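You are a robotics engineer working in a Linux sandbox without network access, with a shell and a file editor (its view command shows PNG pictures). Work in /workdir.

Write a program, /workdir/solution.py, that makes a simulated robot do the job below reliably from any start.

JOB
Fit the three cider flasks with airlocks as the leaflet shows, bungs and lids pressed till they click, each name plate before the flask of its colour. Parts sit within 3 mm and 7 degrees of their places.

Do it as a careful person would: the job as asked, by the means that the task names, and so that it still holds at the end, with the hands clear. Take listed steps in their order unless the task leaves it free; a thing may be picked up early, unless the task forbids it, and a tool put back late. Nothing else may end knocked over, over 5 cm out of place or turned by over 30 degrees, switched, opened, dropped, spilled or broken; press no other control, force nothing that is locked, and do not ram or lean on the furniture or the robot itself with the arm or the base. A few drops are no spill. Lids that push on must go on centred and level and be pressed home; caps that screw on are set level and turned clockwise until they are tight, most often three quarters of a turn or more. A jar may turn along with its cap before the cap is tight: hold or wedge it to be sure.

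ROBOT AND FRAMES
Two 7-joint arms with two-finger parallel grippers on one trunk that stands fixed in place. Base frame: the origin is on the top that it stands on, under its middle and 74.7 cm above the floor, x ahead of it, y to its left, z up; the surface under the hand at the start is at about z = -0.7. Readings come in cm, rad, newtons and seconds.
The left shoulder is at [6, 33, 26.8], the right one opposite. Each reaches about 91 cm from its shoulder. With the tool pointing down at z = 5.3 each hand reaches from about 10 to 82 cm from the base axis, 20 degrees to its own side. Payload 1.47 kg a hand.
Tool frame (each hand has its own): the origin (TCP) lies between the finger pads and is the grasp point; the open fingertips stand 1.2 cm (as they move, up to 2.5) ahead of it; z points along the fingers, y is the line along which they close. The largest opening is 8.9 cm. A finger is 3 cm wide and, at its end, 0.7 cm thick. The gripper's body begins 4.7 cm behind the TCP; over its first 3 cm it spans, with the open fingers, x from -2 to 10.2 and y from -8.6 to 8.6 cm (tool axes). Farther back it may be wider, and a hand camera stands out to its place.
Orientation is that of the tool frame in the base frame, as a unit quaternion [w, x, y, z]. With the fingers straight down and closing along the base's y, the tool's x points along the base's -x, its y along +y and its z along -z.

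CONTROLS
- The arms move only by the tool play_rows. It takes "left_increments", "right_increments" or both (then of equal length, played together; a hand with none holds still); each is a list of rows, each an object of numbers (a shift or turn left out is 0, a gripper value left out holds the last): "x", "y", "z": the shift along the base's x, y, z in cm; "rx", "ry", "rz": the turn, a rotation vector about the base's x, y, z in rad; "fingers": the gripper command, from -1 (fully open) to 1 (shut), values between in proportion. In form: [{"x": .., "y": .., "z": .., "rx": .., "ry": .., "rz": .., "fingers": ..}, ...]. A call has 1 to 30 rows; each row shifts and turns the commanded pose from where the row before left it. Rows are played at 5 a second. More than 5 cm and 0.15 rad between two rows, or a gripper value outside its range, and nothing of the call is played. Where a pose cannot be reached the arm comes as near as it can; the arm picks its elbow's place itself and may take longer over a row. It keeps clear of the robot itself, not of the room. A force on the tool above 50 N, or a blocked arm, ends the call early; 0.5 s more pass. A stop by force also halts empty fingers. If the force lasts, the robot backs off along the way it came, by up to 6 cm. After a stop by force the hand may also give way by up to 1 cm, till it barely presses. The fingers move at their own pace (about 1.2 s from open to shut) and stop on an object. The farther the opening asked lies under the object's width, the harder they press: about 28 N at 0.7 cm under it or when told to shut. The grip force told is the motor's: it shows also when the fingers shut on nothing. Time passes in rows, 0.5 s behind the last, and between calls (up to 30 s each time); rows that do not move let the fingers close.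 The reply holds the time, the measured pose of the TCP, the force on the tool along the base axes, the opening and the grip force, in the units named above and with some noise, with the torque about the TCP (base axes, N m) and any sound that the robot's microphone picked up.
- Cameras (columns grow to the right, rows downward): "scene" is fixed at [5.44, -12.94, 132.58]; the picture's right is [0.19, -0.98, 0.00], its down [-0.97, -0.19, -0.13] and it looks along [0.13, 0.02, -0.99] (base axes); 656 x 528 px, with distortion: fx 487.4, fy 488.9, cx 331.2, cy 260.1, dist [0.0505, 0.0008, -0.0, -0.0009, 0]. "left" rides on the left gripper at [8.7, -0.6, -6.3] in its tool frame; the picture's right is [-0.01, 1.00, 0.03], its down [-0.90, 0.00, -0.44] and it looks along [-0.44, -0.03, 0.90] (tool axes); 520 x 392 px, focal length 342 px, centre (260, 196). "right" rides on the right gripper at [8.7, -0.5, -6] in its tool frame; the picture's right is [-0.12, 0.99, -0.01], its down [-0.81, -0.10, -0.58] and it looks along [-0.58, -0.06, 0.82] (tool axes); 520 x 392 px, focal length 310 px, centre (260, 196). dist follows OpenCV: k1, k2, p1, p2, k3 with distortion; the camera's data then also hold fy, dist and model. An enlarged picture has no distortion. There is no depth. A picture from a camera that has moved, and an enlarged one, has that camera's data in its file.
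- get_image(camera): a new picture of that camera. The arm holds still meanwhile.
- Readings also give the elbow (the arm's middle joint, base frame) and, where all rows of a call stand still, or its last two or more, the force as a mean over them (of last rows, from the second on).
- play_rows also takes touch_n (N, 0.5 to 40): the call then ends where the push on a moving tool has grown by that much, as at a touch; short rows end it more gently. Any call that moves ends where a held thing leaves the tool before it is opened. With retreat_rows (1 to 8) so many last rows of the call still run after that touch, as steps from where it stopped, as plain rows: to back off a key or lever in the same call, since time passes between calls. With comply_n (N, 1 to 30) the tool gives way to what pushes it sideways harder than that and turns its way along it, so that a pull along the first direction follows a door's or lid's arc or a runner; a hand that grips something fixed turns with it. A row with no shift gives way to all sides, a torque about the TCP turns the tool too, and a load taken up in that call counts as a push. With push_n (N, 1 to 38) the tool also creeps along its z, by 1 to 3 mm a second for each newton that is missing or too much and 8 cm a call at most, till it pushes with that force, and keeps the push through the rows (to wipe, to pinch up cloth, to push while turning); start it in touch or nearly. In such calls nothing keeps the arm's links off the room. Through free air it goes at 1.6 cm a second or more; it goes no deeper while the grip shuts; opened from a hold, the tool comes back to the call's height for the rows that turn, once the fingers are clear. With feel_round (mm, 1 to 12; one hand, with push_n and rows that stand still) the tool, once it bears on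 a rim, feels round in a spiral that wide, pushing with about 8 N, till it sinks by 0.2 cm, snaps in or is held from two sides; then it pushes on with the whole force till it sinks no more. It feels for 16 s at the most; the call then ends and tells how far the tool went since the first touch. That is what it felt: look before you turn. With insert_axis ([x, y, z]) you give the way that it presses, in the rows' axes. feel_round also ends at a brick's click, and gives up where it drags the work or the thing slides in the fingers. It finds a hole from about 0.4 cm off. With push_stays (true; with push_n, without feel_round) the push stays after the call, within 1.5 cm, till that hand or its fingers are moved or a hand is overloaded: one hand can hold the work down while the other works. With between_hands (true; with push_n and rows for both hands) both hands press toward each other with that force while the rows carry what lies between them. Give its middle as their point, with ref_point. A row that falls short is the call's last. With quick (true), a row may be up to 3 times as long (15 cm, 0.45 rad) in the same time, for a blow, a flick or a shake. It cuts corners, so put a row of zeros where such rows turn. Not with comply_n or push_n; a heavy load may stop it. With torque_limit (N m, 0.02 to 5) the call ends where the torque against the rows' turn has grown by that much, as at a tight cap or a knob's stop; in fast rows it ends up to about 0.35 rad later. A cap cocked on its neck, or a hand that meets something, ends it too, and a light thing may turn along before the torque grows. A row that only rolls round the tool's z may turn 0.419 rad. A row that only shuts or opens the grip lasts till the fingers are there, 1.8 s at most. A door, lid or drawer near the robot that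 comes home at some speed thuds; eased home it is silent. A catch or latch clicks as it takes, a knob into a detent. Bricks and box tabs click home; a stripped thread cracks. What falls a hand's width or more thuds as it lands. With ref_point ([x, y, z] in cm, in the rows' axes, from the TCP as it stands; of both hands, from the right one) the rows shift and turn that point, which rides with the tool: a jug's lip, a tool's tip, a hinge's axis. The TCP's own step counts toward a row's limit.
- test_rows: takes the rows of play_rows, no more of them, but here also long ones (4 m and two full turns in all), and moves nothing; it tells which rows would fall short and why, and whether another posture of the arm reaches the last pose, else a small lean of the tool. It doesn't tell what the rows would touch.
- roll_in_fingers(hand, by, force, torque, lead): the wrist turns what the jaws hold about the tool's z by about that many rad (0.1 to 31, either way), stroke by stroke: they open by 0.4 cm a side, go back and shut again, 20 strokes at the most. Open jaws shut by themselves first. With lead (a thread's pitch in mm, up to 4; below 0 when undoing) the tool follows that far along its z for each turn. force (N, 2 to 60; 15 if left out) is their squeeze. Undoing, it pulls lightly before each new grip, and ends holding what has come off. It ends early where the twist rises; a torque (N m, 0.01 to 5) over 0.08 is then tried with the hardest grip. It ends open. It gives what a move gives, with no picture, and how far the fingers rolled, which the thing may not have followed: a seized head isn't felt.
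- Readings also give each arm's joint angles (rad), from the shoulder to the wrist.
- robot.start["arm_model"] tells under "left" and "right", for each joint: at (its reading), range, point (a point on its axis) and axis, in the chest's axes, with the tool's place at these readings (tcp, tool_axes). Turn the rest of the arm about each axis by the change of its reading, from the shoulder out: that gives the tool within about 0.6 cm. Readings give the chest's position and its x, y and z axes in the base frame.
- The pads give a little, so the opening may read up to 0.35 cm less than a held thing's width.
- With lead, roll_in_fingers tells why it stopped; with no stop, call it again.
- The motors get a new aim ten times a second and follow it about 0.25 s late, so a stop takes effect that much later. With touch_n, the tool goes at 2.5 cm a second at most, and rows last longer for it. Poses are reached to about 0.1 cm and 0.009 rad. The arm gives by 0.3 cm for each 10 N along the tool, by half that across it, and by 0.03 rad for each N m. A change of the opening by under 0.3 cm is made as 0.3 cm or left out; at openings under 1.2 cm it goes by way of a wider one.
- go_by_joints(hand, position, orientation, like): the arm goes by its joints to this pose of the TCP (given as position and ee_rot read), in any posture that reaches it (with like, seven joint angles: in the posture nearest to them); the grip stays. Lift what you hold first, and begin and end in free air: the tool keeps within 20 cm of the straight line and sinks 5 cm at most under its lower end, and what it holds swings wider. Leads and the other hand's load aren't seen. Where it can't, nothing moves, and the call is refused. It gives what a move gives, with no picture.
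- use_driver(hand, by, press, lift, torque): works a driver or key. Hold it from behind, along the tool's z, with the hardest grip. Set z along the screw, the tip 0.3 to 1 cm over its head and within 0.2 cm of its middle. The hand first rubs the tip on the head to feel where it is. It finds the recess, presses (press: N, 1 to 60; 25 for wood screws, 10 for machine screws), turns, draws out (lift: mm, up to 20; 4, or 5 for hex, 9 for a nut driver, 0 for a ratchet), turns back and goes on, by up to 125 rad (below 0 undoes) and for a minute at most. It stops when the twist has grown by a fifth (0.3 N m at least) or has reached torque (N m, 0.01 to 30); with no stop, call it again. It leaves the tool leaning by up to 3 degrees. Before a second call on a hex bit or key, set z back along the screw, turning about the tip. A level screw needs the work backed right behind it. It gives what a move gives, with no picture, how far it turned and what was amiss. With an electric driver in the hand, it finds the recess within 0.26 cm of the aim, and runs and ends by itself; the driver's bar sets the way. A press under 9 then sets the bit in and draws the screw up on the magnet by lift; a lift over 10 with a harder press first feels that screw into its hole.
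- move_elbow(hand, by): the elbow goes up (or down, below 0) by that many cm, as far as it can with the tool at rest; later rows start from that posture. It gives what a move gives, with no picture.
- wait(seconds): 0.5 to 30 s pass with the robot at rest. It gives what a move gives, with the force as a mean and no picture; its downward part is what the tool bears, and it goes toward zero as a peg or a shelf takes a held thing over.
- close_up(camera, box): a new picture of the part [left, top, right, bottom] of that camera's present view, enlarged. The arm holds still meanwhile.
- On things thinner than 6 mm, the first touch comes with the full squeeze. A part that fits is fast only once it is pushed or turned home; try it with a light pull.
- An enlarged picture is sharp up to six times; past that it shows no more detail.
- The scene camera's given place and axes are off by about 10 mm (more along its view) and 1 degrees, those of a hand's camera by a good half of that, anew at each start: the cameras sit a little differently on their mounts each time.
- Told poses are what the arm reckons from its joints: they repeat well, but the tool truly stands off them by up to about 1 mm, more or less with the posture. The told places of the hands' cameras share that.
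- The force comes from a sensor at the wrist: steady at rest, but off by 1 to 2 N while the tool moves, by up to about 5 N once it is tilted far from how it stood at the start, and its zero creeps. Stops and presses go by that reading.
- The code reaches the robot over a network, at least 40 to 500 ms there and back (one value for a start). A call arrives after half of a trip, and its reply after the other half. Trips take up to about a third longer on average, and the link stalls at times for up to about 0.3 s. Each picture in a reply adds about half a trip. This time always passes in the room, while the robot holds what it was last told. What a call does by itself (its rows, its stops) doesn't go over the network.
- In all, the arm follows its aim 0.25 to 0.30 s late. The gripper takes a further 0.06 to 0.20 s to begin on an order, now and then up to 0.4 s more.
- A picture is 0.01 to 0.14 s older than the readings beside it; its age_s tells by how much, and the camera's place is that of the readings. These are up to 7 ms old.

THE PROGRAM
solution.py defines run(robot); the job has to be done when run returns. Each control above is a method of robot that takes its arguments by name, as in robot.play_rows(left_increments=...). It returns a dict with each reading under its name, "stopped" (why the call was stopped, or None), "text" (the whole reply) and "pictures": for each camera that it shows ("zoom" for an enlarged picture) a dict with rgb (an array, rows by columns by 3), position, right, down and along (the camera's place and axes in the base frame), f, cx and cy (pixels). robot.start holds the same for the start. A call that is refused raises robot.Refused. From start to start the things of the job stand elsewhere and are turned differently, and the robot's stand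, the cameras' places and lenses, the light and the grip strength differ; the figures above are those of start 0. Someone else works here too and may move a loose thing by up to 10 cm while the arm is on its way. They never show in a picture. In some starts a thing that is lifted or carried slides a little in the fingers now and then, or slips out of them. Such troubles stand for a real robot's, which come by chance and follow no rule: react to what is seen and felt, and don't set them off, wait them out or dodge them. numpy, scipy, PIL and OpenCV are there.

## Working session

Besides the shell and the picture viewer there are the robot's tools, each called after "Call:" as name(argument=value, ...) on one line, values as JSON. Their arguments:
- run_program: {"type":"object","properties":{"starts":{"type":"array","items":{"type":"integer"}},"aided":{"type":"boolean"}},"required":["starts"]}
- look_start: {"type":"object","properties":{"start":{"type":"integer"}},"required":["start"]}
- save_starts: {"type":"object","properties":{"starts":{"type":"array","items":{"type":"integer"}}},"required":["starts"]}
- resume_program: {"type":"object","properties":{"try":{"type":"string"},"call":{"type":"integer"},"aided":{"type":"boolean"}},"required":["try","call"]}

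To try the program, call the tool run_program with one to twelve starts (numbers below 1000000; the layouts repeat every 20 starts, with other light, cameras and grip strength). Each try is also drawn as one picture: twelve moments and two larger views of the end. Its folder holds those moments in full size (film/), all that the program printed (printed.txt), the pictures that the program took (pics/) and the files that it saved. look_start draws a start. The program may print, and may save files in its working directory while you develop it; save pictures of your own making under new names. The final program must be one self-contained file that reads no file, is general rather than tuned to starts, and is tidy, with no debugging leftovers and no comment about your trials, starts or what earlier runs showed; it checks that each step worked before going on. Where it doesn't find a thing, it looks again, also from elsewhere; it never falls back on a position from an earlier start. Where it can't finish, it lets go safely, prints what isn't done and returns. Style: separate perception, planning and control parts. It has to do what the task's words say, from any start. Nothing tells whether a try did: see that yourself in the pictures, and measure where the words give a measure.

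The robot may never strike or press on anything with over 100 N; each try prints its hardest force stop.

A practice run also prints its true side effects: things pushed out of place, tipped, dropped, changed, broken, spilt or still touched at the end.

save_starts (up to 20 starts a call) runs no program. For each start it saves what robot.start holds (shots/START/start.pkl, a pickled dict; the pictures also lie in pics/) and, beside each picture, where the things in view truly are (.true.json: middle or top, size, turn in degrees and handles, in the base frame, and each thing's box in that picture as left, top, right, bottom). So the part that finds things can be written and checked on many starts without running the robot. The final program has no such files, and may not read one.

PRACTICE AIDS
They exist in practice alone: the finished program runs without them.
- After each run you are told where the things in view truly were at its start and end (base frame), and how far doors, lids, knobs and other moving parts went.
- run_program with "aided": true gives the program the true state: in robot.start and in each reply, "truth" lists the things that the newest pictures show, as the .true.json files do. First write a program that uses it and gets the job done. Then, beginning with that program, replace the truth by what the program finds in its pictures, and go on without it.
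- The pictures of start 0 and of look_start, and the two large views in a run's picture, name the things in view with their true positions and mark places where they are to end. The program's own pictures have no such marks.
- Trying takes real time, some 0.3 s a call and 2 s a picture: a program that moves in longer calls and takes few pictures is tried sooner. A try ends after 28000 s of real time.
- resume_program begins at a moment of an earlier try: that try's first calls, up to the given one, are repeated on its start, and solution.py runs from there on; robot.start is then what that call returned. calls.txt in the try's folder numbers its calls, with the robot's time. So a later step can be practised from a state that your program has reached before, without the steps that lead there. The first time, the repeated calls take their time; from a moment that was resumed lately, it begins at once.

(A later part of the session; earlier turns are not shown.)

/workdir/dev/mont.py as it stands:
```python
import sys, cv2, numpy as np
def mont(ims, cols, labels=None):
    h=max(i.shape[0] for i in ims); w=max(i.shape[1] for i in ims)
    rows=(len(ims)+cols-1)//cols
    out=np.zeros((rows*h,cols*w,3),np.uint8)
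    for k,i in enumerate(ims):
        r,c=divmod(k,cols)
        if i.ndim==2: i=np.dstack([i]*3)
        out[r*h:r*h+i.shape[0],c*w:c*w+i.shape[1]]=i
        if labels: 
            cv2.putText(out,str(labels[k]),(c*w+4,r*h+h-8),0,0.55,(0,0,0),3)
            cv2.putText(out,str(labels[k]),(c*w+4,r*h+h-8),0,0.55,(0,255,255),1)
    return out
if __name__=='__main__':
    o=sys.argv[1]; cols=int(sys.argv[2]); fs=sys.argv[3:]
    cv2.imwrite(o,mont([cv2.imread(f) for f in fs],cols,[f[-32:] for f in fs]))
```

Call:
run_program(starts=[1,7], aided=true)

```text
start 1: the program ran to its end; ended at 2 s after 4 calls; force stops 0; side effects: none; picture: runs/003_start1/film.png
truly, at the start (base frame, cm): airlock cup middle [55.6, 42.5, 2.8], turned -101.0 degrees; airlock bell middle [72.9, 31.9, 0.9], turned 159.0 degrees; red name plate middle [26.1, 6.6, 1.9], turned -155.0 degrees; airlock cup middle [92.1, 47.8, 2.8], turned 39.0 degrees; airlock bell middle [65.8, 58.3, 0.9], turned 160.0 degrees; airlock cup middle [86.5, 63.5, 2.8], turned -115.0 degrees; airlock bell middle [75.7, 16.0, 0.9], turned 0.0 degrees; green name plate middle [19.6, 3.5, 1.9], turned 25.0 degrees; rubber bung middle [21.0, 18.9, 0.6], turned -36.0 degrees; airlock lid middle [63.1, 9.6, 0.4], turned 86.0 degrees; rubber bung middle [-6.4, 22.0, 0.6], turned 130.0 degrees; airlock lid middle [9.9, -12.1, 0.4], turned -27.0 degrees; rubber bung middle [82.5, 25.0, 0.6], turned -158.0 degrees; airlock lid middle [46.4, -3.4, 0.4], turned 74.0 degrees; slotted block middle [19.6, 3.5, 0.0], turned -155.0 degrees
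truly, at the end (base frame, cm): airlock cup middle [55.6, 42.5, 2.8], turned -101.0 degrees; airlock bell middle [72.9, 31.9, 0.9], turned 159.0 degrees; red name plate middle [26.1, 6.6, 1.9], turned -155.0 degrees; airlock cup middle [92.1, 47.8, 2.8], turned 39.0 degrees; airlock bell middle [65.8, 58.3, 0.9], turned 160.0 degrees; airlock cup middle [86.5, 63.5, 2.8], turned -115.0 degrees; airlock bell middle [75.7, 16.0, 0.9], turned 0.0 degrees; green name plate middle [19.6, 3.5, 1.9], turned 25.0 degrees; rubber bung middle [21.0, 18.9, 0.6], turned -36.0 degrees; airlock lid middle [63.1, 9.6, 0.4], turned 86.0 degrees; rubber bung middle [-6.4, 22.0, 0.6], turned 130.0 degrees; airlock lid middle [9.9, -12.1, 0.4], turned -27.0 degrees; rubber bung middle [82.5, 25.0, 0.6], turned -158.0 degrees; airlock lid middle [46.4, -3.4, 0.4], turned 74.0 degrees; slotted block middle [19.6, 3.5, 0.0], turned -155.0 degrees
['Refused', 'start']
[{'name': 'airlock cup', 'centre': [55.6, 42.5, 2.8], 'size': [3.9, 3.9, 7.2], 'yaw': -101.0, 'tilt': 0, 'foot_top_z': [-0.8, 6.4]}, {'name': 'airlock bell', 'centre': [72.9, 31.9, 0.9], 'size': [2.3, 2.3, 3.3], 'yaw': 159.0, 'tilt': 0, 'foot_top_z': [-0.8, 2.6]}, {'name': 'red name plate', 'centre': [26.1, 6.6, 1.9], 'size': [4.4, 0.7, 4.3], 'yaw': -155.0, 'tilt': 0, 'foot_top_z': [-0.2, 4.0]}, {'name': 'airlock cup', 'centre': [92.1, 47.8, 2.8], 'size': [3.9, 3.9, 7.2], 'yaw': 39.0, 'tilt': 0, 'foot_top_z': [-0.8, 6.4]}, {'name': 'airlock bell', 'centre': [65.8, 58.3, 0.9], 'size': [2.3, 2.3, 3.3], 'yaw': 160.0, 'tilt': 0, 'foot_top_z': [-0.8, 2.6]}, {'name': 'airlock cup', 'centre': [86.5, 63.5, 2.8], 'size': [3.9, 3.9, 7.2], 'yaw': -115.0, 'tilt': 0, 'foot_top_z': [-0.8, 6.4]}, {'name': 'airlock bell', 'centre': [75.7, 16.0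, 0.9], 'size': [2.3, 2.3, 3.3], 'yaw': 0.0, 'tilt': 0, 'foot_top_z': [-0.8, 2.6]}, {'name': 'green name plate', 'centre': [19.6, 3.5, 1.9], 'size': [4.4, 0.7, 4.3], 'yaw': 25.0, 'tilt': 0, 'foot_top_z': [-0.2, 4.0]}, {'name': 'rubber bung', 'centre': [21.0, 18.9, 0.6], 'size': [3.9, 3.7, 2.8], 'yaw': -36.0, 'tilt': 0, 'foot_top_z': [-0.8, 2.0]}, {'name': 'airlock lid', 'centre': [63.1, 9.6, 0.4], 'size': [4.6, 4.6, 2.3], 'yaw': 86.0, 'tilt': 0, 'foot_top_z': [-0.8, 1.5]}, {'name': 'rubber bung', 'centre': [-6.4, 22.0, 0.6], 'size': [3.9, 3.7, 2.8], 'yaw': 130.0, 'tilt': 0, 'foot_top_z': [-0.8, 2.0]}, {'name': 'airlock lid', 'centre': [9.9, -12.1, 0.4], 'size': [4.6, 4.6, 2.3], 'yaw': -27.0, 'tilt': 0, 'foot_top_z': [-0.8, 1.5]}, {'name': 'rubber bung', 'centre': [82.5, 25.0, 0.6], 'size': [3.9, 3.7, 2.8], 'yaw': -158.0, 'tilt': 0, 'foot_top_z': [-0.8, 2.0]}, {'name': 'airlock lid', 'centre': [46.4, -3.4, 0.4], 'size': [4.6, 4.6, 2.3], 'yaw': 74.0, 'tilt': 0, 'foot_top_z': [-0.8, 1.5]}, {'name': 'slotted block', 'centre': [19.6, 3.5, 0.0], 'size': [20.2, 4.8, 1.5], 'yaw': -155.0, 'tilt': 0, 'foot_top_z': [-0.8, 0.7]}]
6.58 times; it has an f, cx and cy of its own
{'position': array([ 20.9 ,  72.08, 155.47]), 'right': array([-0.7744, -0.6327,  0.    ]), 'down': array([-0.594 ,  0.7271, -0.3442]), 'along': array([ 0.2178, -0.2665, -0.9389]), 'f': 4509.1, 'cx': 720.3, 'cy': 965.2, 'age_s': 0.092, 'rgb': (527, 656, 3)}
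dict_keys(['stopped', 'text', '6.58 times; it has an f, cx and cy of its own', 'truth', 'pictures'])

start 7: the program ran to its end; ended at 3 s after 8 calls; force stops 0; side effects: none; picture: runs/003_start7/film.png
truly, at the start (base frame, cm): airlock cup middle [36.4, 9.9, 2.8], turned 82.0 degrees; airlock bell middle [14.1, 17.3, 0.8], turned 115.0 degrees; red name plate middle [47.6, -50.6, 1.8], turned 87.0 degrees; airlock cup middle [36.0, 15.4, 1.1], turned 71.0 degrees; yellow name plate middle [47.2, -57.8, 1.8], turned 87.0 degrees; airlock cup middle [49.0, -8.2, 2.8], turned 1.0 degrees; airlock bell middle [27.6, -47.7, 0.8], turned 138.0 degrees; green name plate middle [46.9, -65.1, 1.8], turned 87.0 degrees; rubber bung middle [62.2, -17.5, 0.5], turned -67.0 degrees; airlock lid middle [72.4, -36.7, 0.3], turned 100.0 degrees; rubber bung middle [59.1, -6.9, 0.5], turned 36.0 degrees; airlock lid middle [50.4, 3.5, 0.3], turned -79.0 degrees; rubber bung middle [45.8, 18.0, 0.5], turned 69.0 degrees; airlock lid middle [65.0, -50.8, 0.3], turned -72.0 degrees; airlock rest middle [26.0, 18.4, 0.4], turned -103.0 degrees; leaflet middle [63.8, 30.2, 13.5], turned -76.0 degrees
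truly, at the end (base frame, cm): airlock cup middle [36.4, 9.9, 2.8], turned 82.0 degrees; airlock bell middle [14.1, 17.3, 0.8], turned 115.0 degrees; red name plate middle [47.6, -50.6, 1.8], turned 87.0 degrees; airlock cup middle [36.0, 15.4, 1.1], turned 71.0 degrees; yellow name plate middle [47.2, -57.8, 1.8], turned 87.0 degrees; airlock cup middle [49.0, -8.2, 2.8], turned 1.0 degrees; airlock bell middle [27.6, -47.7, 0.8], turned 138.0 degrees; green name plate middle [46.9, -65.1, 1.8], turned 87.0 degrees; rubber bung middle [62.2, -17.5, 0.5], turned -67.0 degrees; airlock lid middle [72.4, -36.7, 0.3], turned 100.0 degrees; rubber bung middle [59.1, -6.9, 0.5], turned 36.0 degrees; airlock lid middle [50.4, 3.5, 0.3], turned -79.0 degrees; rubber bung middle [45.8, 18.0, 0.5], turned 69.0 degrees; airlock lid middle [65.0, -50.8, 0.3], turned -72.0 degrees; airlock rest middle [26.0, 18.4, 0.4], turned -103.0 degrees; leaflet middle [63.8, 30.2, 13.5], turned -76.0 degrees
cup', 'centre': [36.4, 9.9, 2.8], 'size': [3.9, 3.9, 7.3], 'yaw': 82.0, 'tilt': 0, 'foot_top_z': [-0.9, 6.4]}, {'name': 'airlock bell', 'centre': [14.1, 17.3, 0.8], 'size': [2.3, 2.3, 3.4], 'yaw': 115.0, 'tilt': 0, 'foot_top_z': [-0.9, 2.5]}, {'name': 'red name plate', 'centre': [47.6, -50.6, 1.8], 'size': [4.5, 0.7, 4.3], 'yaw': 87.0, 'tilt': 0, 'foot_top_z': [-0.3, 4.0]}, {'name': 'airlock cup', 'centre': [36.0, 15.4, 1.1], 'size': [3.9, 3.9, 7.3], 'yaw': 71.0, 'tilt': 90, 'foot_top_z': [-1.7, 3.8]}, {'name': 'yellow name plate', 'centre': [47.2, -57.8, 1.8], 'size': [4.5, 0.7, 4.3], 'yaw': 87.0, 'tilt': 0, 'foot_top_z': [-0.3, 4.0]}, {'name': 'airlock cup', 'centre': [49.0, -8.2, 2.8], 'size': [3.9, 3.9, 7.3], 'yaw': 1.0, 'tilt': 0, 'foot_top_z': [-0.9, 6.4]}, {'name': 'airlock bell',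 'centre': [27.6, -47.7, 0.8], 'size': [2.3, 2.3, 3.4], 'yaw': 138.0, 'tilt': 0, 'foot_top_z': [-0.9, 2.5]}, {'name': 'green name plate', 'centre': [46.9, -65.1, 1.8], 'size': [4.5, 0.7, 4.3], 'yaw': 87.0, 'tilt': 0, 'foot_top_z': [-0.3, 4.0]}, {'name': 'rubber bung', 'centre': [62.2, -17.5, 0.5], 'size': [3.9, 3.7, 2.8], 'yaw': -67.0, 'tilt': 0, 'foot_top_z': [-0.9, 1.9]}, {'name': 'airlock lid', 'centre': [72.4, -36.7, 0.3], 'size': [4.6, 4.6, 2.3], 'yaw': 100.0, 'tilt': 0, 'foot_top_z': [-0.9, 1.4]}, {'name': 'rubber bung', 'centre': [59.1, -6.9, 0.5], 'size': [3.9, 3.7, 2.8], 'yaw': 36.0, 'tilt': 0, 'foot_top_z': [-0.9, 1.9]}, {'name': 'airlock lid', 'centre': [50.4, 3.5, 0.3], 'size': [4.6, 4.6, 2.3], 'yaw': -79.0, 'tilt': 0, 'foot_top_z': [-0.9, 1.4]}, {'name': 'rubber bung', 'centre': [45.8, 18.0, 0.5], 'size': [3.9, 3.7, 2.8], 'yaw': 69.0, 'tilt': 0, 'foot_top_z': [-0.9, 1.9]}, {'name': 'airlock lid', 'centre': [65.0, -50.8, 0.3], 'size': [4.6, 4.6, 2.3], 'yaw': -72.0, 'tilt': 0, 'foot_top_z': [-0.9, 1.4]}, {'name': 'airlock rest', 'centre': [26.0, 18.4, 0.4], 'size': [17.5, 5.2, 2.6], 'yaw': -103.0, 'tilt': 0, 'foot_top_z': [-0.9, 1.7]}, {'name': 'leaflet', 'centre': [63.8, 30.2, 13.5], 'size': [45.4, 20.8, 28.7], 'yaw': -76.0, 'tilt': 0, 'foot_top_z': [-0.9, 27.8]}]
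5.06 times; it has an f, cx and cy of its own
{'position': array([  1.31, -92.26,  77.73]), 'right': array([ 0.8201, -0.5723,  0.    ]), 'down': array([-0.3748, -0.537 , -0.7558]), 'along': array([ 0.4325,  0.6198, -0.6548]), 'f': 3496.6, 'cx': 1357.6, 'cy': 511.4, 'age_s': 0.079, 'rgb': (527, 656, 3)}
dict_keys(['stopped', 'text', '5.06 times; it has an f, cx and cy of its own', 'truth', 'pictures'])
```

```bash
cd /workdir; ls runs/003_start1 runs/003_start1/*/; cat runs/003_start1/calls.txt; python3 dev/mont.py tmp/a.jpg 2 runs/003_start1/pics/*zoom.png;  python3 dev/mont.py tmp/b.jpg 3 runs/003_start7/pics/*zoom.png
```

```text
runs/003_start1:
calls.txt
film
film.png
pics
printed.txt
solution.py

runs/003_start1/film/:
00_0s.png
01_0s.png
02_0s.png
03_0s.png
04_0s.png
05_0s.png
06_2s.png
07_2s.png
08_2s.png
09_2s.png
10_2s.png
11_2s.png

runs/003_start1/pics/:
000_left.json
000_left.png
000_right.json
000_right.png
000_scene.json
000_scene.png
001_zoom.json
001_zoom.png
002_zoom.json
002_zoom.png
003_zoom.json
003_zoom.png
004_zoom.json
004_zoom.png
1 0.2 s close_up
2 0.8 s close_up
3 1.4 s close_up
4 2.0 s close_up
```

View /workdir/tmp/a.jpg

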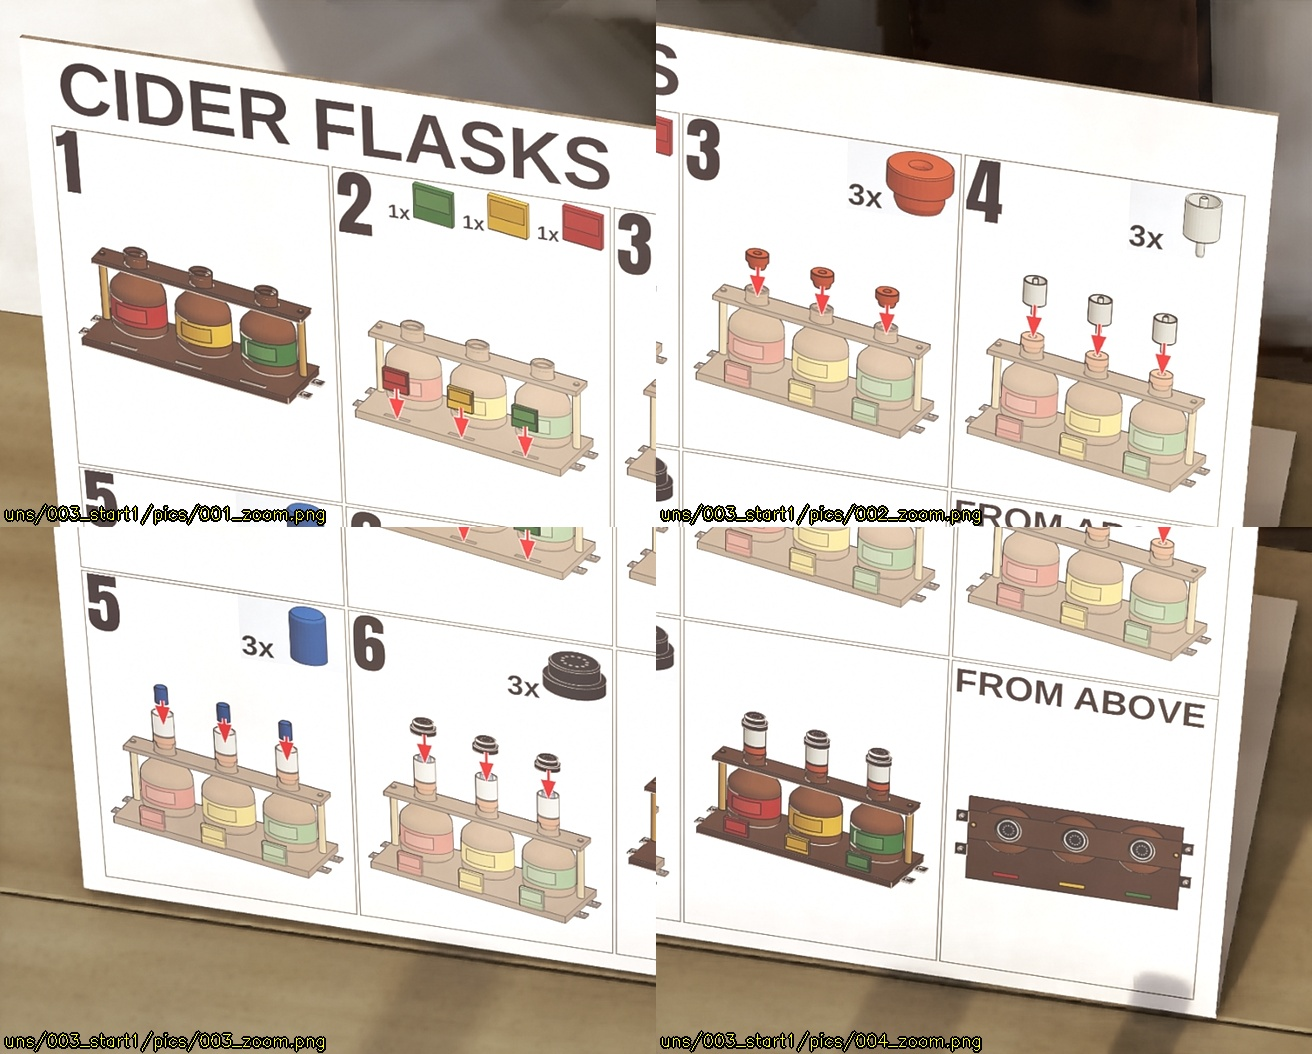

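View /workdir/tmp/b.jpg

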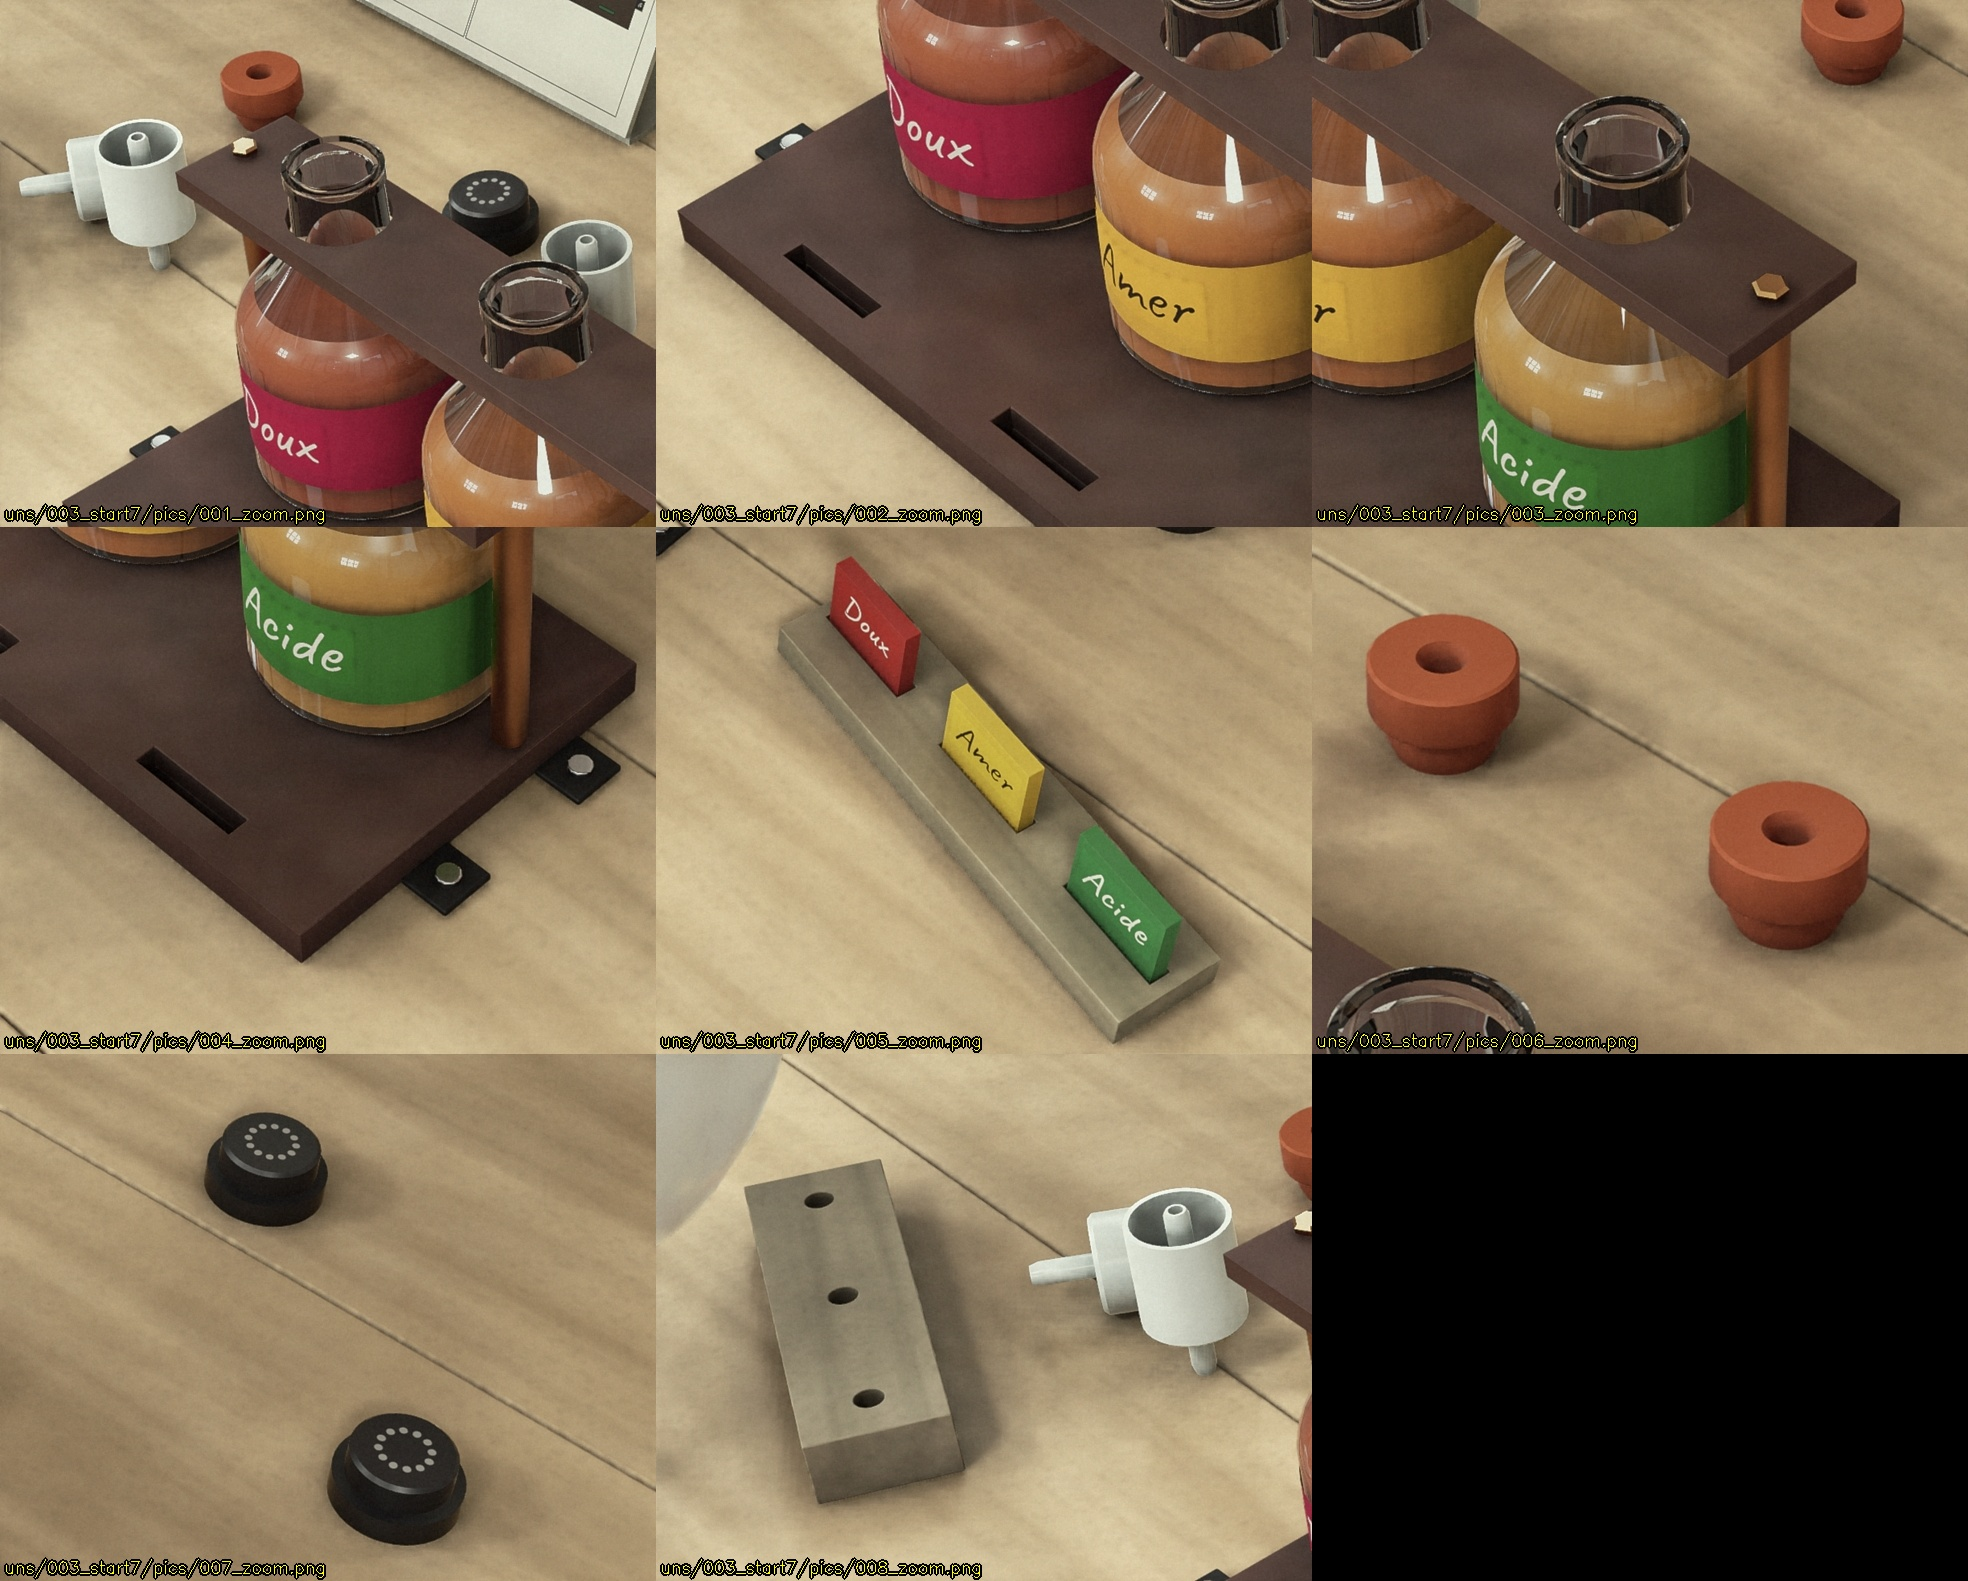

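View /workdir/runs/003_start7/film.png

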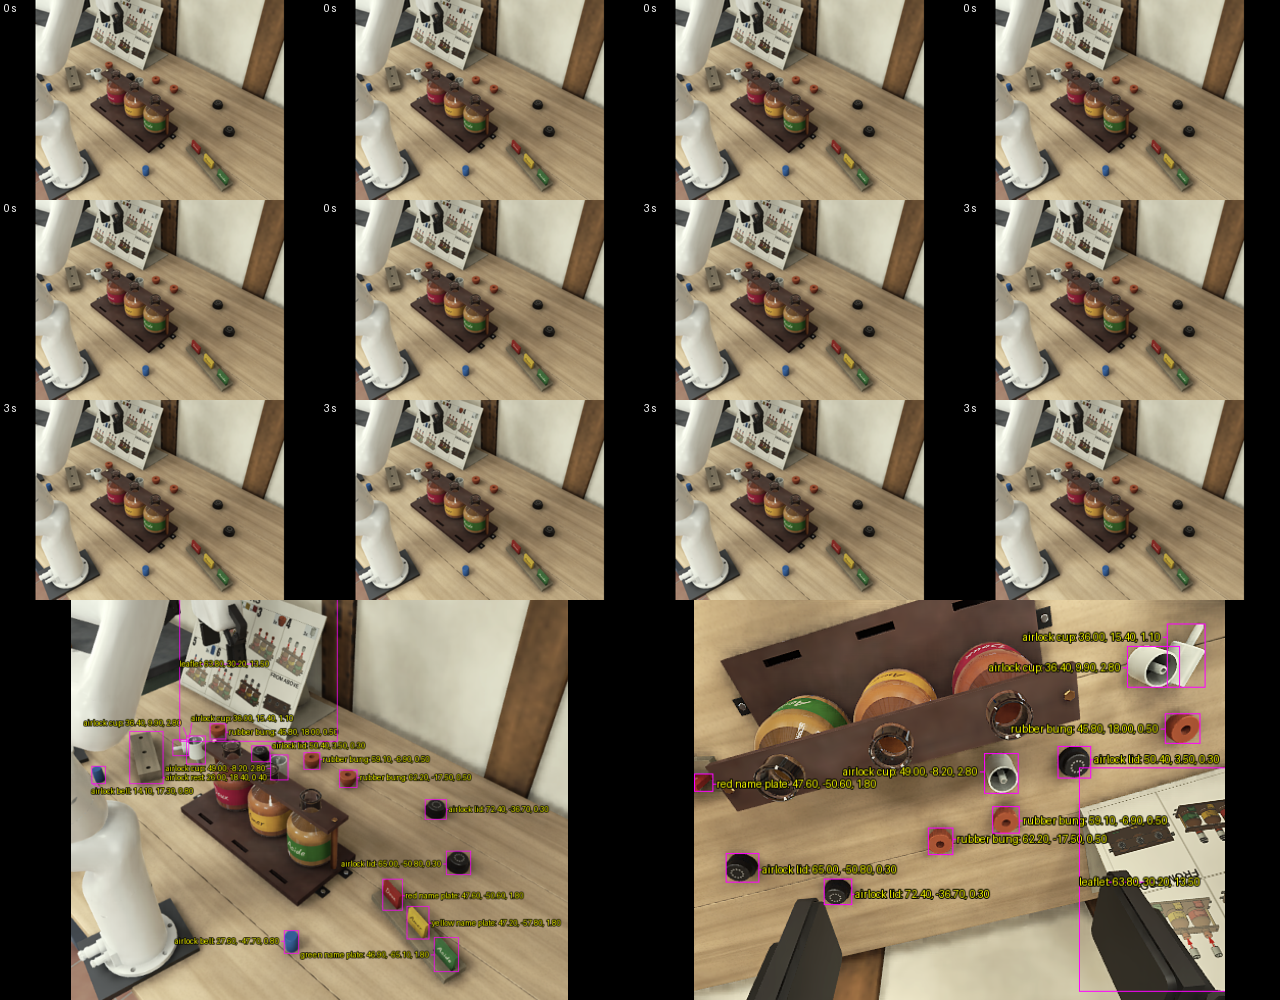

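```bash
cd /workdir
cat > solution.py <<'E'
import numpy as np, time, os, pickle
from scipy.spatial.transform import Rotation as Rot
def fk(m,q,chest):
    T=np.eye(4)
    for p,a,d in zip(m['point'],m['axis'],np.array(q)-m['at']):
        a=np.array(a)/np.linalg.norm(a); R=Rot.from_rotvec(a*d).as_matrix(); E=np.eye(4);E[:3,:3]=R;E[:3,3]=p-R@p; T=T@E
    return T[:3,:3]@m['tcp']+T[:3,3]+chest, T[:3,:3]@np.array(m['tool_axes']).T
def run(robot):
    print(os.getcwd(), os.listdir('.'), os.path.exists('/workdir/dev'), os.cpu_count())
    S=robot.start; ch=np.array(S['chest position'])
    def go(h,q):
        p,R=fk(S['arm_model'][h],q,ch); x=Rot.from_matrix(R).as_quat()
        t=time.time()
        try:
            r=robot.go_by_joints(hand=h,position=p.tolist(),orientation=[x[3],*x[:3]],like=list(q))
            print('GO',q,'->',r[h+'_joint angles'],np.round(r[h+'_position']-p,2),r['t'],r['stopped'],round(time.time()-t,1)); return r
        except robot.Refused as e: print('refused',q,e)
    def rows(**k):
        t=time.time(); r=robot.play_rows(**k); print('ROWS',r['left_joint angles'],r['left_position'],r['t'],r['stopped'],list(r['pictures']),round(time.time()-t,1)); return r
    r=rows(left_increments=[{'z':1}]*3); print(r['text'])
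    r=go('left',[0.9,-0.2,0,1.6,0,1.74,-1.0]); print(r['text'])
    go('left',[0.9,-0.2,0,1.6,0,1.74,-0.9])
    go('left',[0.4,-0.3,0.6,1.7,0.2,1.74,-0.9])
    rows(left_increments=[{}]*5)
    rows(left_increments=[{'z':-0.5}]*10)
    rows(left_increments=[{'z':0.5}]*10)
    rows(left_increments=[{'z':0.01}]*30)
    go('left',[1.5,-0.6,-0.9,1.7,-0.6,1.9,-0.9])
    rows(left_increments=[{'z':-0.5}]*10)
    rows(left_increments=[{'z':0.5}]*10)
    go('left',[0.9,-0.2,0,1.6,0,1.74,-0.9])
    t=time.time(); r=robot.get_image(camera='scene'); print(r['text'],r.keys(),time.time()-t)
    t=time.time(); r=robot.get_image(camera='left'); print(r['text'],{k:v for k,v in r['pictures']['left'].items() if k!='rgb'},time.time()-t)
    t=time.time(); r=robot.close_up(camera='left',box=[0,0,520,392]); print(r['text'],{k:(v if k!='rgb' else v.shape) for k,v in r['pictures']['zoom'].items()},time.time()-t)
    t=time.time(); r=robot.close_up(camera='left',box=[100,100,200,200]); print(r['text'],{k:(v if k!='rgb' else v.shape) for k,v in r['pictures']['zoom'].items()},time.time()-t)
    for inc in ([{'x':20}]*3,[{'x':-10}]*5,[{'y':-10}]*5,[{'rz':1}]*6,[{'x':-10,'y':30},{'z':-30},{'x':-5},{'x':-5},{'x':-5}]):
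        t=time.time(); r=robot.test_rows(left_increments=inc); print('TEST',r,time.time()-t)
E
```

```text
(no output)
```

Call:
run_program(starts=[39])

```text
start 39: the program ran to its end; ended at 29 s after 21 calls; force stops 0; side effects: none; picture: runs/004_start39/film.png
truly, at the start (base frame, cm): airlock cup middle [27.3, -11.2, 3.4], turned -100.0 degrees; airlock bell middle [45.3, -9.4, 1.0], turned 172.0 degrees; red name plate middle [8.8, -66.6, 2.1], turned 73.0 degrees; airlock cup middle [12.0, -17.4, 3.1], turned 165.0 degrees; airlock bell middle [34.8, -52.7, 1.0], turned 152.0 degrees; yellow name plate middle [6.5, -74.1, 2.1], turned -107.0 degrees; airlock cup middle [46.0, -2.4, 3.1], turned -44.0 degrees; airlock bell middle [37.1, 21.3, 1.0], turned -94.0 degrees; green name plate middle [11.0, -59.1, 2.1], turned -107.0 degrees; rubber bung middle [40.4, 7.4, 0.7], turned 155.0 degrees; airlock lid middle [48.5, 5.4, 0.4], turned -23.0 degrees; rubber bung middle [40.8, -26.4, 0.7], turned -28.0 degrees; airlock lid middle [48.8, -35.1, 0.4], turned 147.0 degrees; rubber bung middle [28.1, -63.8, 0.7], turned 160.0 degrees; airlock lid middle [16.9, -74.6, 0.4], turned -32.0 degrees; airlock rest middle [31.4, 2.3, 0.6], turned -99.0 degrees
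truly, at the end (base frame, cm): airlock cup middle [27.3, -11.2, 3.4], turned -100.0 degrees; airlock bell middle [45.3, -9.4, 1.0], turned 172.0 degrees; red name plate middle [8.8, -66.6, 2.1], turned 73.0 degrees; airlock cup middle [12.0, -17.4, 3.1], turned 165.0 degrees; airlock bell middle [34.8, -52.7, 1.0], turned 152.0 degrees; yellow name plate middle [6.5, -74.1, 2.1], turned -107.0 degrees; airlock cup middle [46.0, -2.4, 3.1], turned -44.0 degrees; airlock bell middle [37.1, 21.3, 1.0], turned -94.0 degrees; green name plate middle [11.0, -59.1, 2.1], turned -107.0 degrees; rubber bung middle [40.4, 7.4, 0.7], turned 155.0 degrees; airlock lid middle [48.5, 5.4, 0.4], turned -23.0 degrees; rubber bung middle [40.8, -26.4, 0.7], turned -28.0 degrees; airlock lid middle [48.8, -35.1, 0.4], turned 147.0 degrees; rubber bung middle [28.1, -63.8, 0.7], turned 160.0 degrees; airlock lid middle [16.9, -74.6, 0.4], turned -32.0 degrees; slotted block middle [8.8, -66.6, 0.0], turned -107.0 degrees
cx': 260.0, 'cy': 196.0, 'age_s': 0.08, 'rgb': (392, 520, 3)} 0.37168097496032715
3.92 times; it has an f, cx and cy of its own {'position': array([28.55, -6.99, 51.39]), 'right': array([-0.9616,  0.27  ,  0.0486]), 'down': array([0.2584, 0.8322, 0.4906]), 'along': array([ 0.0921,  0.4844, -0.87  ]), 'f': 1375.2, 'cx': 691.2, 'cy': 376.3, 'age_s': 0.093, 'rgb': (392, 520, 3)} 1.1175954341888428
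TEST {'stopped': None, 'text': 'left hand would fall short: row 2, 3 (row 2: the arm is stretched; short by 17.6 cm and 0.0 rad; no clear posture reaches the last pose from here)', 'left hand would fall short': 'row 2, 3 (row 2: the arm is stretched; short by 17.6 cm and 0.0 rad; no clear posture reaches the last pose from here)', 'pictures': {}} 0.2656548023223877
TEST {'stopped': None, 'text': "left hand would fall short: row 4, 5 (row 4: the arm would meet the robot's body; short by 6.7 cm and 0.0 rad; no clear posture reaches the last pose from here; it does with the tool turned by [-0.122, -0.506, 0.0] rad about the base axes)", 'left hand would fall short': "row 4, 5 (row 4: the arm would meet the robot's body; short by 6.7 cm and 0.0 rad; no clear posture reaches the last pose from here; it does with the tool turned by [-0.122, -0.506, 0.0] rad about the base axes)", 'pictures': {}} 0.3134589195251465
TEST {'stopped': None, 'text': 'left hand would fall short: row 2, 3, 4, 5 (row 2: the arm is stretched; short by 0.4 cm and 0.0 rad; no clear posture reaches the last pose from here)', 'left hand would fall short': 'row 2, 3, 4, 5 (row 2: the arm is stretched; short by 0.4 cm and 0.0 rad; no clear posture reaches the last pose from here)', 'pictures': {}} 0.2148125171661377
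TEST {'stopped': None, 'text': "left hand would fall short: row 6 (row 6: the arm would meet the robot's body; short by 0.0 cm and 0.942 rad; another posture of the arm reaches the last pose)", 'left hand would fall short': "row 6 (row 6: the arm would meet the robot's body; short by 0.0 cm and 0.942 rad; another posture of the arm reaches the last pose)", 'pictures': {}} 0.7542195320129395
TEST {'stopped': None, 'text': "left hand would fall short: row 2, 3, 4, 5 (row 2: the arm would meet the robot's body; short by 7.0 cm and 0.0 rad; no clear posture reaches the last pose from here)", 'left hand would fall short': "row 2, 3, 4, 5 (row 2: the arm would meet the robot's body; short by 7.0 cm and 0.0 rad; no clear posture reaches the last pose from here)", 'pictures': {}} 0.4153788089752197
```

```bash
cd /workdir; cat runs/*start39/printed.txt; cat runs/*start39/pics/000_scene.json; python3 -c "
import json
for t in json.load(open('shots/19/pics/000_scene.true.json'))['things']: print(t['name'],t['centre'],t['yaw'],end='; ')"
```

```text
/workdir/runs/004_start39 ['.link', 'solution.py', 'printed.txt', 'pics'] True 2
ROWS [0.744, 0.068, 0.11, 1.658, -0.007, 1.419, -2.286] [38.93, -4.35, 33.34] 1.2 None [] 0.8
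t: 1.2
left_position: [38.93, -4.35, 33.34]
left_ee_rot: [-0.001, -0.001, 1.0, 0.001]
left_force: [-0.1, 0.0, 0.1]
left_wrist_torque: [0.02, -0.02, -0.02]
left_gripper_width: 8.88
left_gripper_force: 0.0
left_joint angles: [0.744, 0.068, 0.11, 1.658, -0.007, 1.419, -2.286]
left_elbow: [10.89, 27.7, 55.71]
right_position: [9.83, -72.87, 37.66]
right_ee_rot: [0.0, 0.0, 1.0, 0.0]
right_force: [-0.1, 0.0, -0.1]
right_wrist_torque: [0.01, -0.01, 0.0]
right_gripper_width: 8.88
right_gripper_force: 0.1
right_joint angles: [-1.421, -0.251, -0.045, 1.878, -0.012, 1.515, 1.677]
right_elbow: [5.4, -30.9, 56.5]
left joints allow a turn about the tool's z of: [0.698, -5.236]
chest position: [0.01, 0.01, 26.79]
chest axes: [[1.0, 0.0, 0.0], [0.0, 1.0, 0.0], [0.0, 0.0, 1.0]]
GO [0.9, -0.2, 0, 1.6, 0, 1.74, -1.0] -> [0.887, -0.201, 0.009, 1.602, 0.007, 1.738, -1.004] [-0.03 -0.01  0.  ] 3.4 None 1.5
t: 3.4
left_position: [30.48, 2.15, 45.34]
left_ee_rot: [-0.002, -0.582, 0.813, -0.001]
left_force: [0.0, -0.1, 0.1]
left_wrist_torque: [0.01, 0.0, -0.01]
left_gripper_width: 8.88
left_gripper_force: 0.2
left_joint angles: [0.887, -0.201, 0.009, 1.602, 0.007, 1.738, -1.004]
left_elbow: [5.5, 33.49, 56.61]
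right_position: [9.83, -72.87, 37.66]
right_ee_rot: [0.0, 0.0, 1.0, 0.0]
right_force: [0.0, 0.0, 0.0]
right_wrist_torque: [0.0, 0.0, 0.0]
right_gripper_width: 8.88
right_gripper_force: 0.1
right_joint angles: [-1.421, -0.251, -0.045, 1.878, -0.012, 1.515, 1.677]
right_elbow: [5.4, -30.9, 56.5]
chest position: [0.01, 0.01, 26.79]
chest axes: [[1.0, 0.0, 0.0], [0.0, 1.0, 0.0], [0.0, 0.0, 1.0]]
GO [0.9, -0.2, 0, 1.6, 0, 1.74, -0.9] -> [0.874, -0.201, 0.017, 1.6, 0.009, 1.738, -0.909] [-0.   -0.01  0.  ] 4.3 None 0.6
GO [0.4, -0.3, 0.6, 1.7, 0.2, 1.74, -0.9] -> [0.412, -0.3, 0.592, 1.702, 0.197, 1.738, -0.894] [-0.02  0.    0.01] 5.7 None 0.8
ROWS [0.414, -0.3, 0.588, 1.702, 0.197, 1.737, -0.895] [20.3, -2.25, 42.7] 7.3 None [] 1.3
ROWS [0.429, -0.351, 0.583, 1.888, 0.22, 1.599, -0.92] [20.29, -2.28, 37.71] 9.8 None [] 1.6
ROWS [0.422, -0.3, 0.581, 1.707, 0.195, 1.735, -0.894] [20.28, -2.24, 42.66] 12.4 None [] 1.6
ROWS [0.422, -0.297, 0.581, 1.695, 0.194, 1.744, -0.892] [20.29, -2.21, 42.92] 19.0 None [] 3.8
GO [1.5, -0.6, -0.9, 1.7, -0.6, 1.9, -0.9] -> [1.438, -0.559, -0.887, 1.707, -0.564, 1.871, -0.941] [ 0.    0.01 -0.05] 21.4 None 1.8
ROWS [1.388, -0.62, -0.883, 1.887, -0.592, 1.752, -0.899] [43.92, 32.83, 37.75] 24.0 None [] 1.5
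ROWS [1.421, -0.552, -0.88, 1.709, -0.555, 1.864, -0.948] [43.9, 32.77, 42.77] 26.6 None [] 1.7
GO [0.9, -0.2, 0, 1.6, 0, 1.74, -0.9] -> [0.899, -0.197, 0.003, 1.597, -0.003, 1.742, -0.895] [0.01 0.   0.01] 28.5 None 1.2
taken dict_keys(['stopped', 'text', 'taken', 'pictures']) 0.670393705368042
taken {'position': array([28.56, -6.99, 51.4 ]), 'right': array([-0.9617,  0.2699,  0.0486]), 'down': array([0.2583, 0.8322, 0.4908]), 'along': array([ 0.092 ,  0.4845, -0.8699]), 'f': 350.8, 'cx': 260.0, 'cy': 196.0, 'age_s': 0.09} 1.2012505531311035
1.00 times; it has an f, cx and cy of its own {'position': array([28.56, -6.99, 51.39]), 'right': array([-0.9616,  0.27  ,  0.0486]), 'down': array([0.2584, 0.8322, 0.4907]), 'along': array([ 0.0921,  0.4844, -0.87  ]), 'f': 350.8, 'cx': 260.0, 'cy': 196.0, 'age_s': 0.08, 'rgb': (392, 520, 3)} 0.37168097496032715
3.92 times; it has an f, cx and cy of its own {'position': array([28.55, -6.99, 51.39]), 'right': array([-0.9616,  0.27  ,  0.0486]), 'down': array([0.2584, 0.8322, 0.4906]), 'along': array([ 0.0921,  0.4844, -0.87  ]), 'f': 1375.2, 'cx': 691.2, 'cy': 376.3, 'age_s': 0.093, 'rgb': (392, 520, 3)} 1.1175954341888428
TEST {'stopped': None, 'text': 'left hand would fall short: row 2, 3 (row 2: the arm is stretched; short by 17.6 cm and 0.0 rad; no clear posture reaches the last pose from here)', 'left hand would fall short': 'row 2, 3 (row 2: the arm is stretched; short by 17.6 cm and 0.0 rad; no clear posture reaches the last pose from here)', 'pictures': {}} 0.2656548023223877
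TEST {'stopped': None, 'text': "left hand would fall short: row 4, 5 (row 4: the arm would meet the robot's body; short by 6.7 cm and 0.0 rad; no clear posture reaches the last pose from here; it does with the tool turned by [-0.122, -0.506, 0.0] rad about the base axes)", 'left hand would fall short': "row 4, 5 (row 4: the arm would meet the robot's body; short by 6.7 cm and 0.0 rad; no clear posture reaches the last pose from here; it does with the tool turned by [-0.122, -0.506, 0.0] rad about the base axes)", 'pictures': {}} 0.3134589195251465
TEST {'stopped': None, 'text': 'left hand would fall short: row 2, 3, 4, 5 (row 2: the arm is stretched; short by 0.4 cm and 0.0 rad; no clear posture reaches the last pose from here)', 'left hand would fall short': 'row 2, 3, 4, 5 (row 2: the arm is stretched; short by 0.4 cm and 0.0 rad; no clear posture reaches the last pose from here)', 'pictures': {}} 0.2148125171661377
TEST {'stopped': None, 'text': "left hand would fall short: row 6 (row 6: the arm would meet the robot's body; short by 0.0 cm and 0.942 rad; another posture of the arm reaches the last pose)", 'left hand would fall short': "row 6 (row 6: the arm would meet the robot's body; short by 0.0 cm and 0.942 rad; another posture of the arm reaches the last pose)", 'pictures': {}} 0.7542195320129395
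TEST {'stopped': None, 'text': "left hand would fall short: row 2, 3, 4, 5 (row 2: the arm would meet the robot's body; short by 7.0 cm and 0.0 rad; no clear posture reaches the last pose from here)", 'left hand would fall short': "row 2, 3, 4, 5 (row 2: the arm would meet the robot's body; short by 7.0 cm and 0.0 rad; no clear posture reaches the last pose from here)", 'pictures': {}} 0.4153788089752197
{"position": [24.57, 73.58, 58.56], "right": [-0.9895, -0.1448, 0.0], "down": [-0.0668, 0.4566, -0.8872], "along": [0.1285, -0.8778, -0.4614], "f": 571.3, "cx": 326.8, "cy": 267.4, "fy": 570.3, "dist": [0.0573, -0.0017, -0.0006, 0.0016, 0], "model": "radial", "age_s": 0.075}airlock cup [27.3, -11.2, 3.4] -100.0; airlock bell [45.3, -9.4, 1.0] 172.0; red name plate [8.8, -66.6, 2.1] 73.0; airlock cup [12.0, -17.4, 3.1] 165.0; airlock bell [34.8, -52.7, 1.0] 152.0; yellow name plate [6.5, -74.1, 2.1] -107.0; airlock cup [46.0, -2.4, 3.1] -44.0; airlock bell [37.1, 21.3, 1.0] -94.0; green name plate [11.0, -59.1, 2.1] -107.0; rubber bung [40.4, 7.4, 0.7] 155.0; airlock lid [48.5, 5.4, 0.4] -23.0; rubber bung [40.8, -26.4, 0.7] -28.0; airlock lid [48.8, -35.1, 0.4] 147.0; rubber bung [28.1, -63.8, 0.7] 160.0; airlock lid [16.9, -74.6, 0.4] -32.0; slotted block [8.8, -66.6, 0.0] -107.0; 
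```

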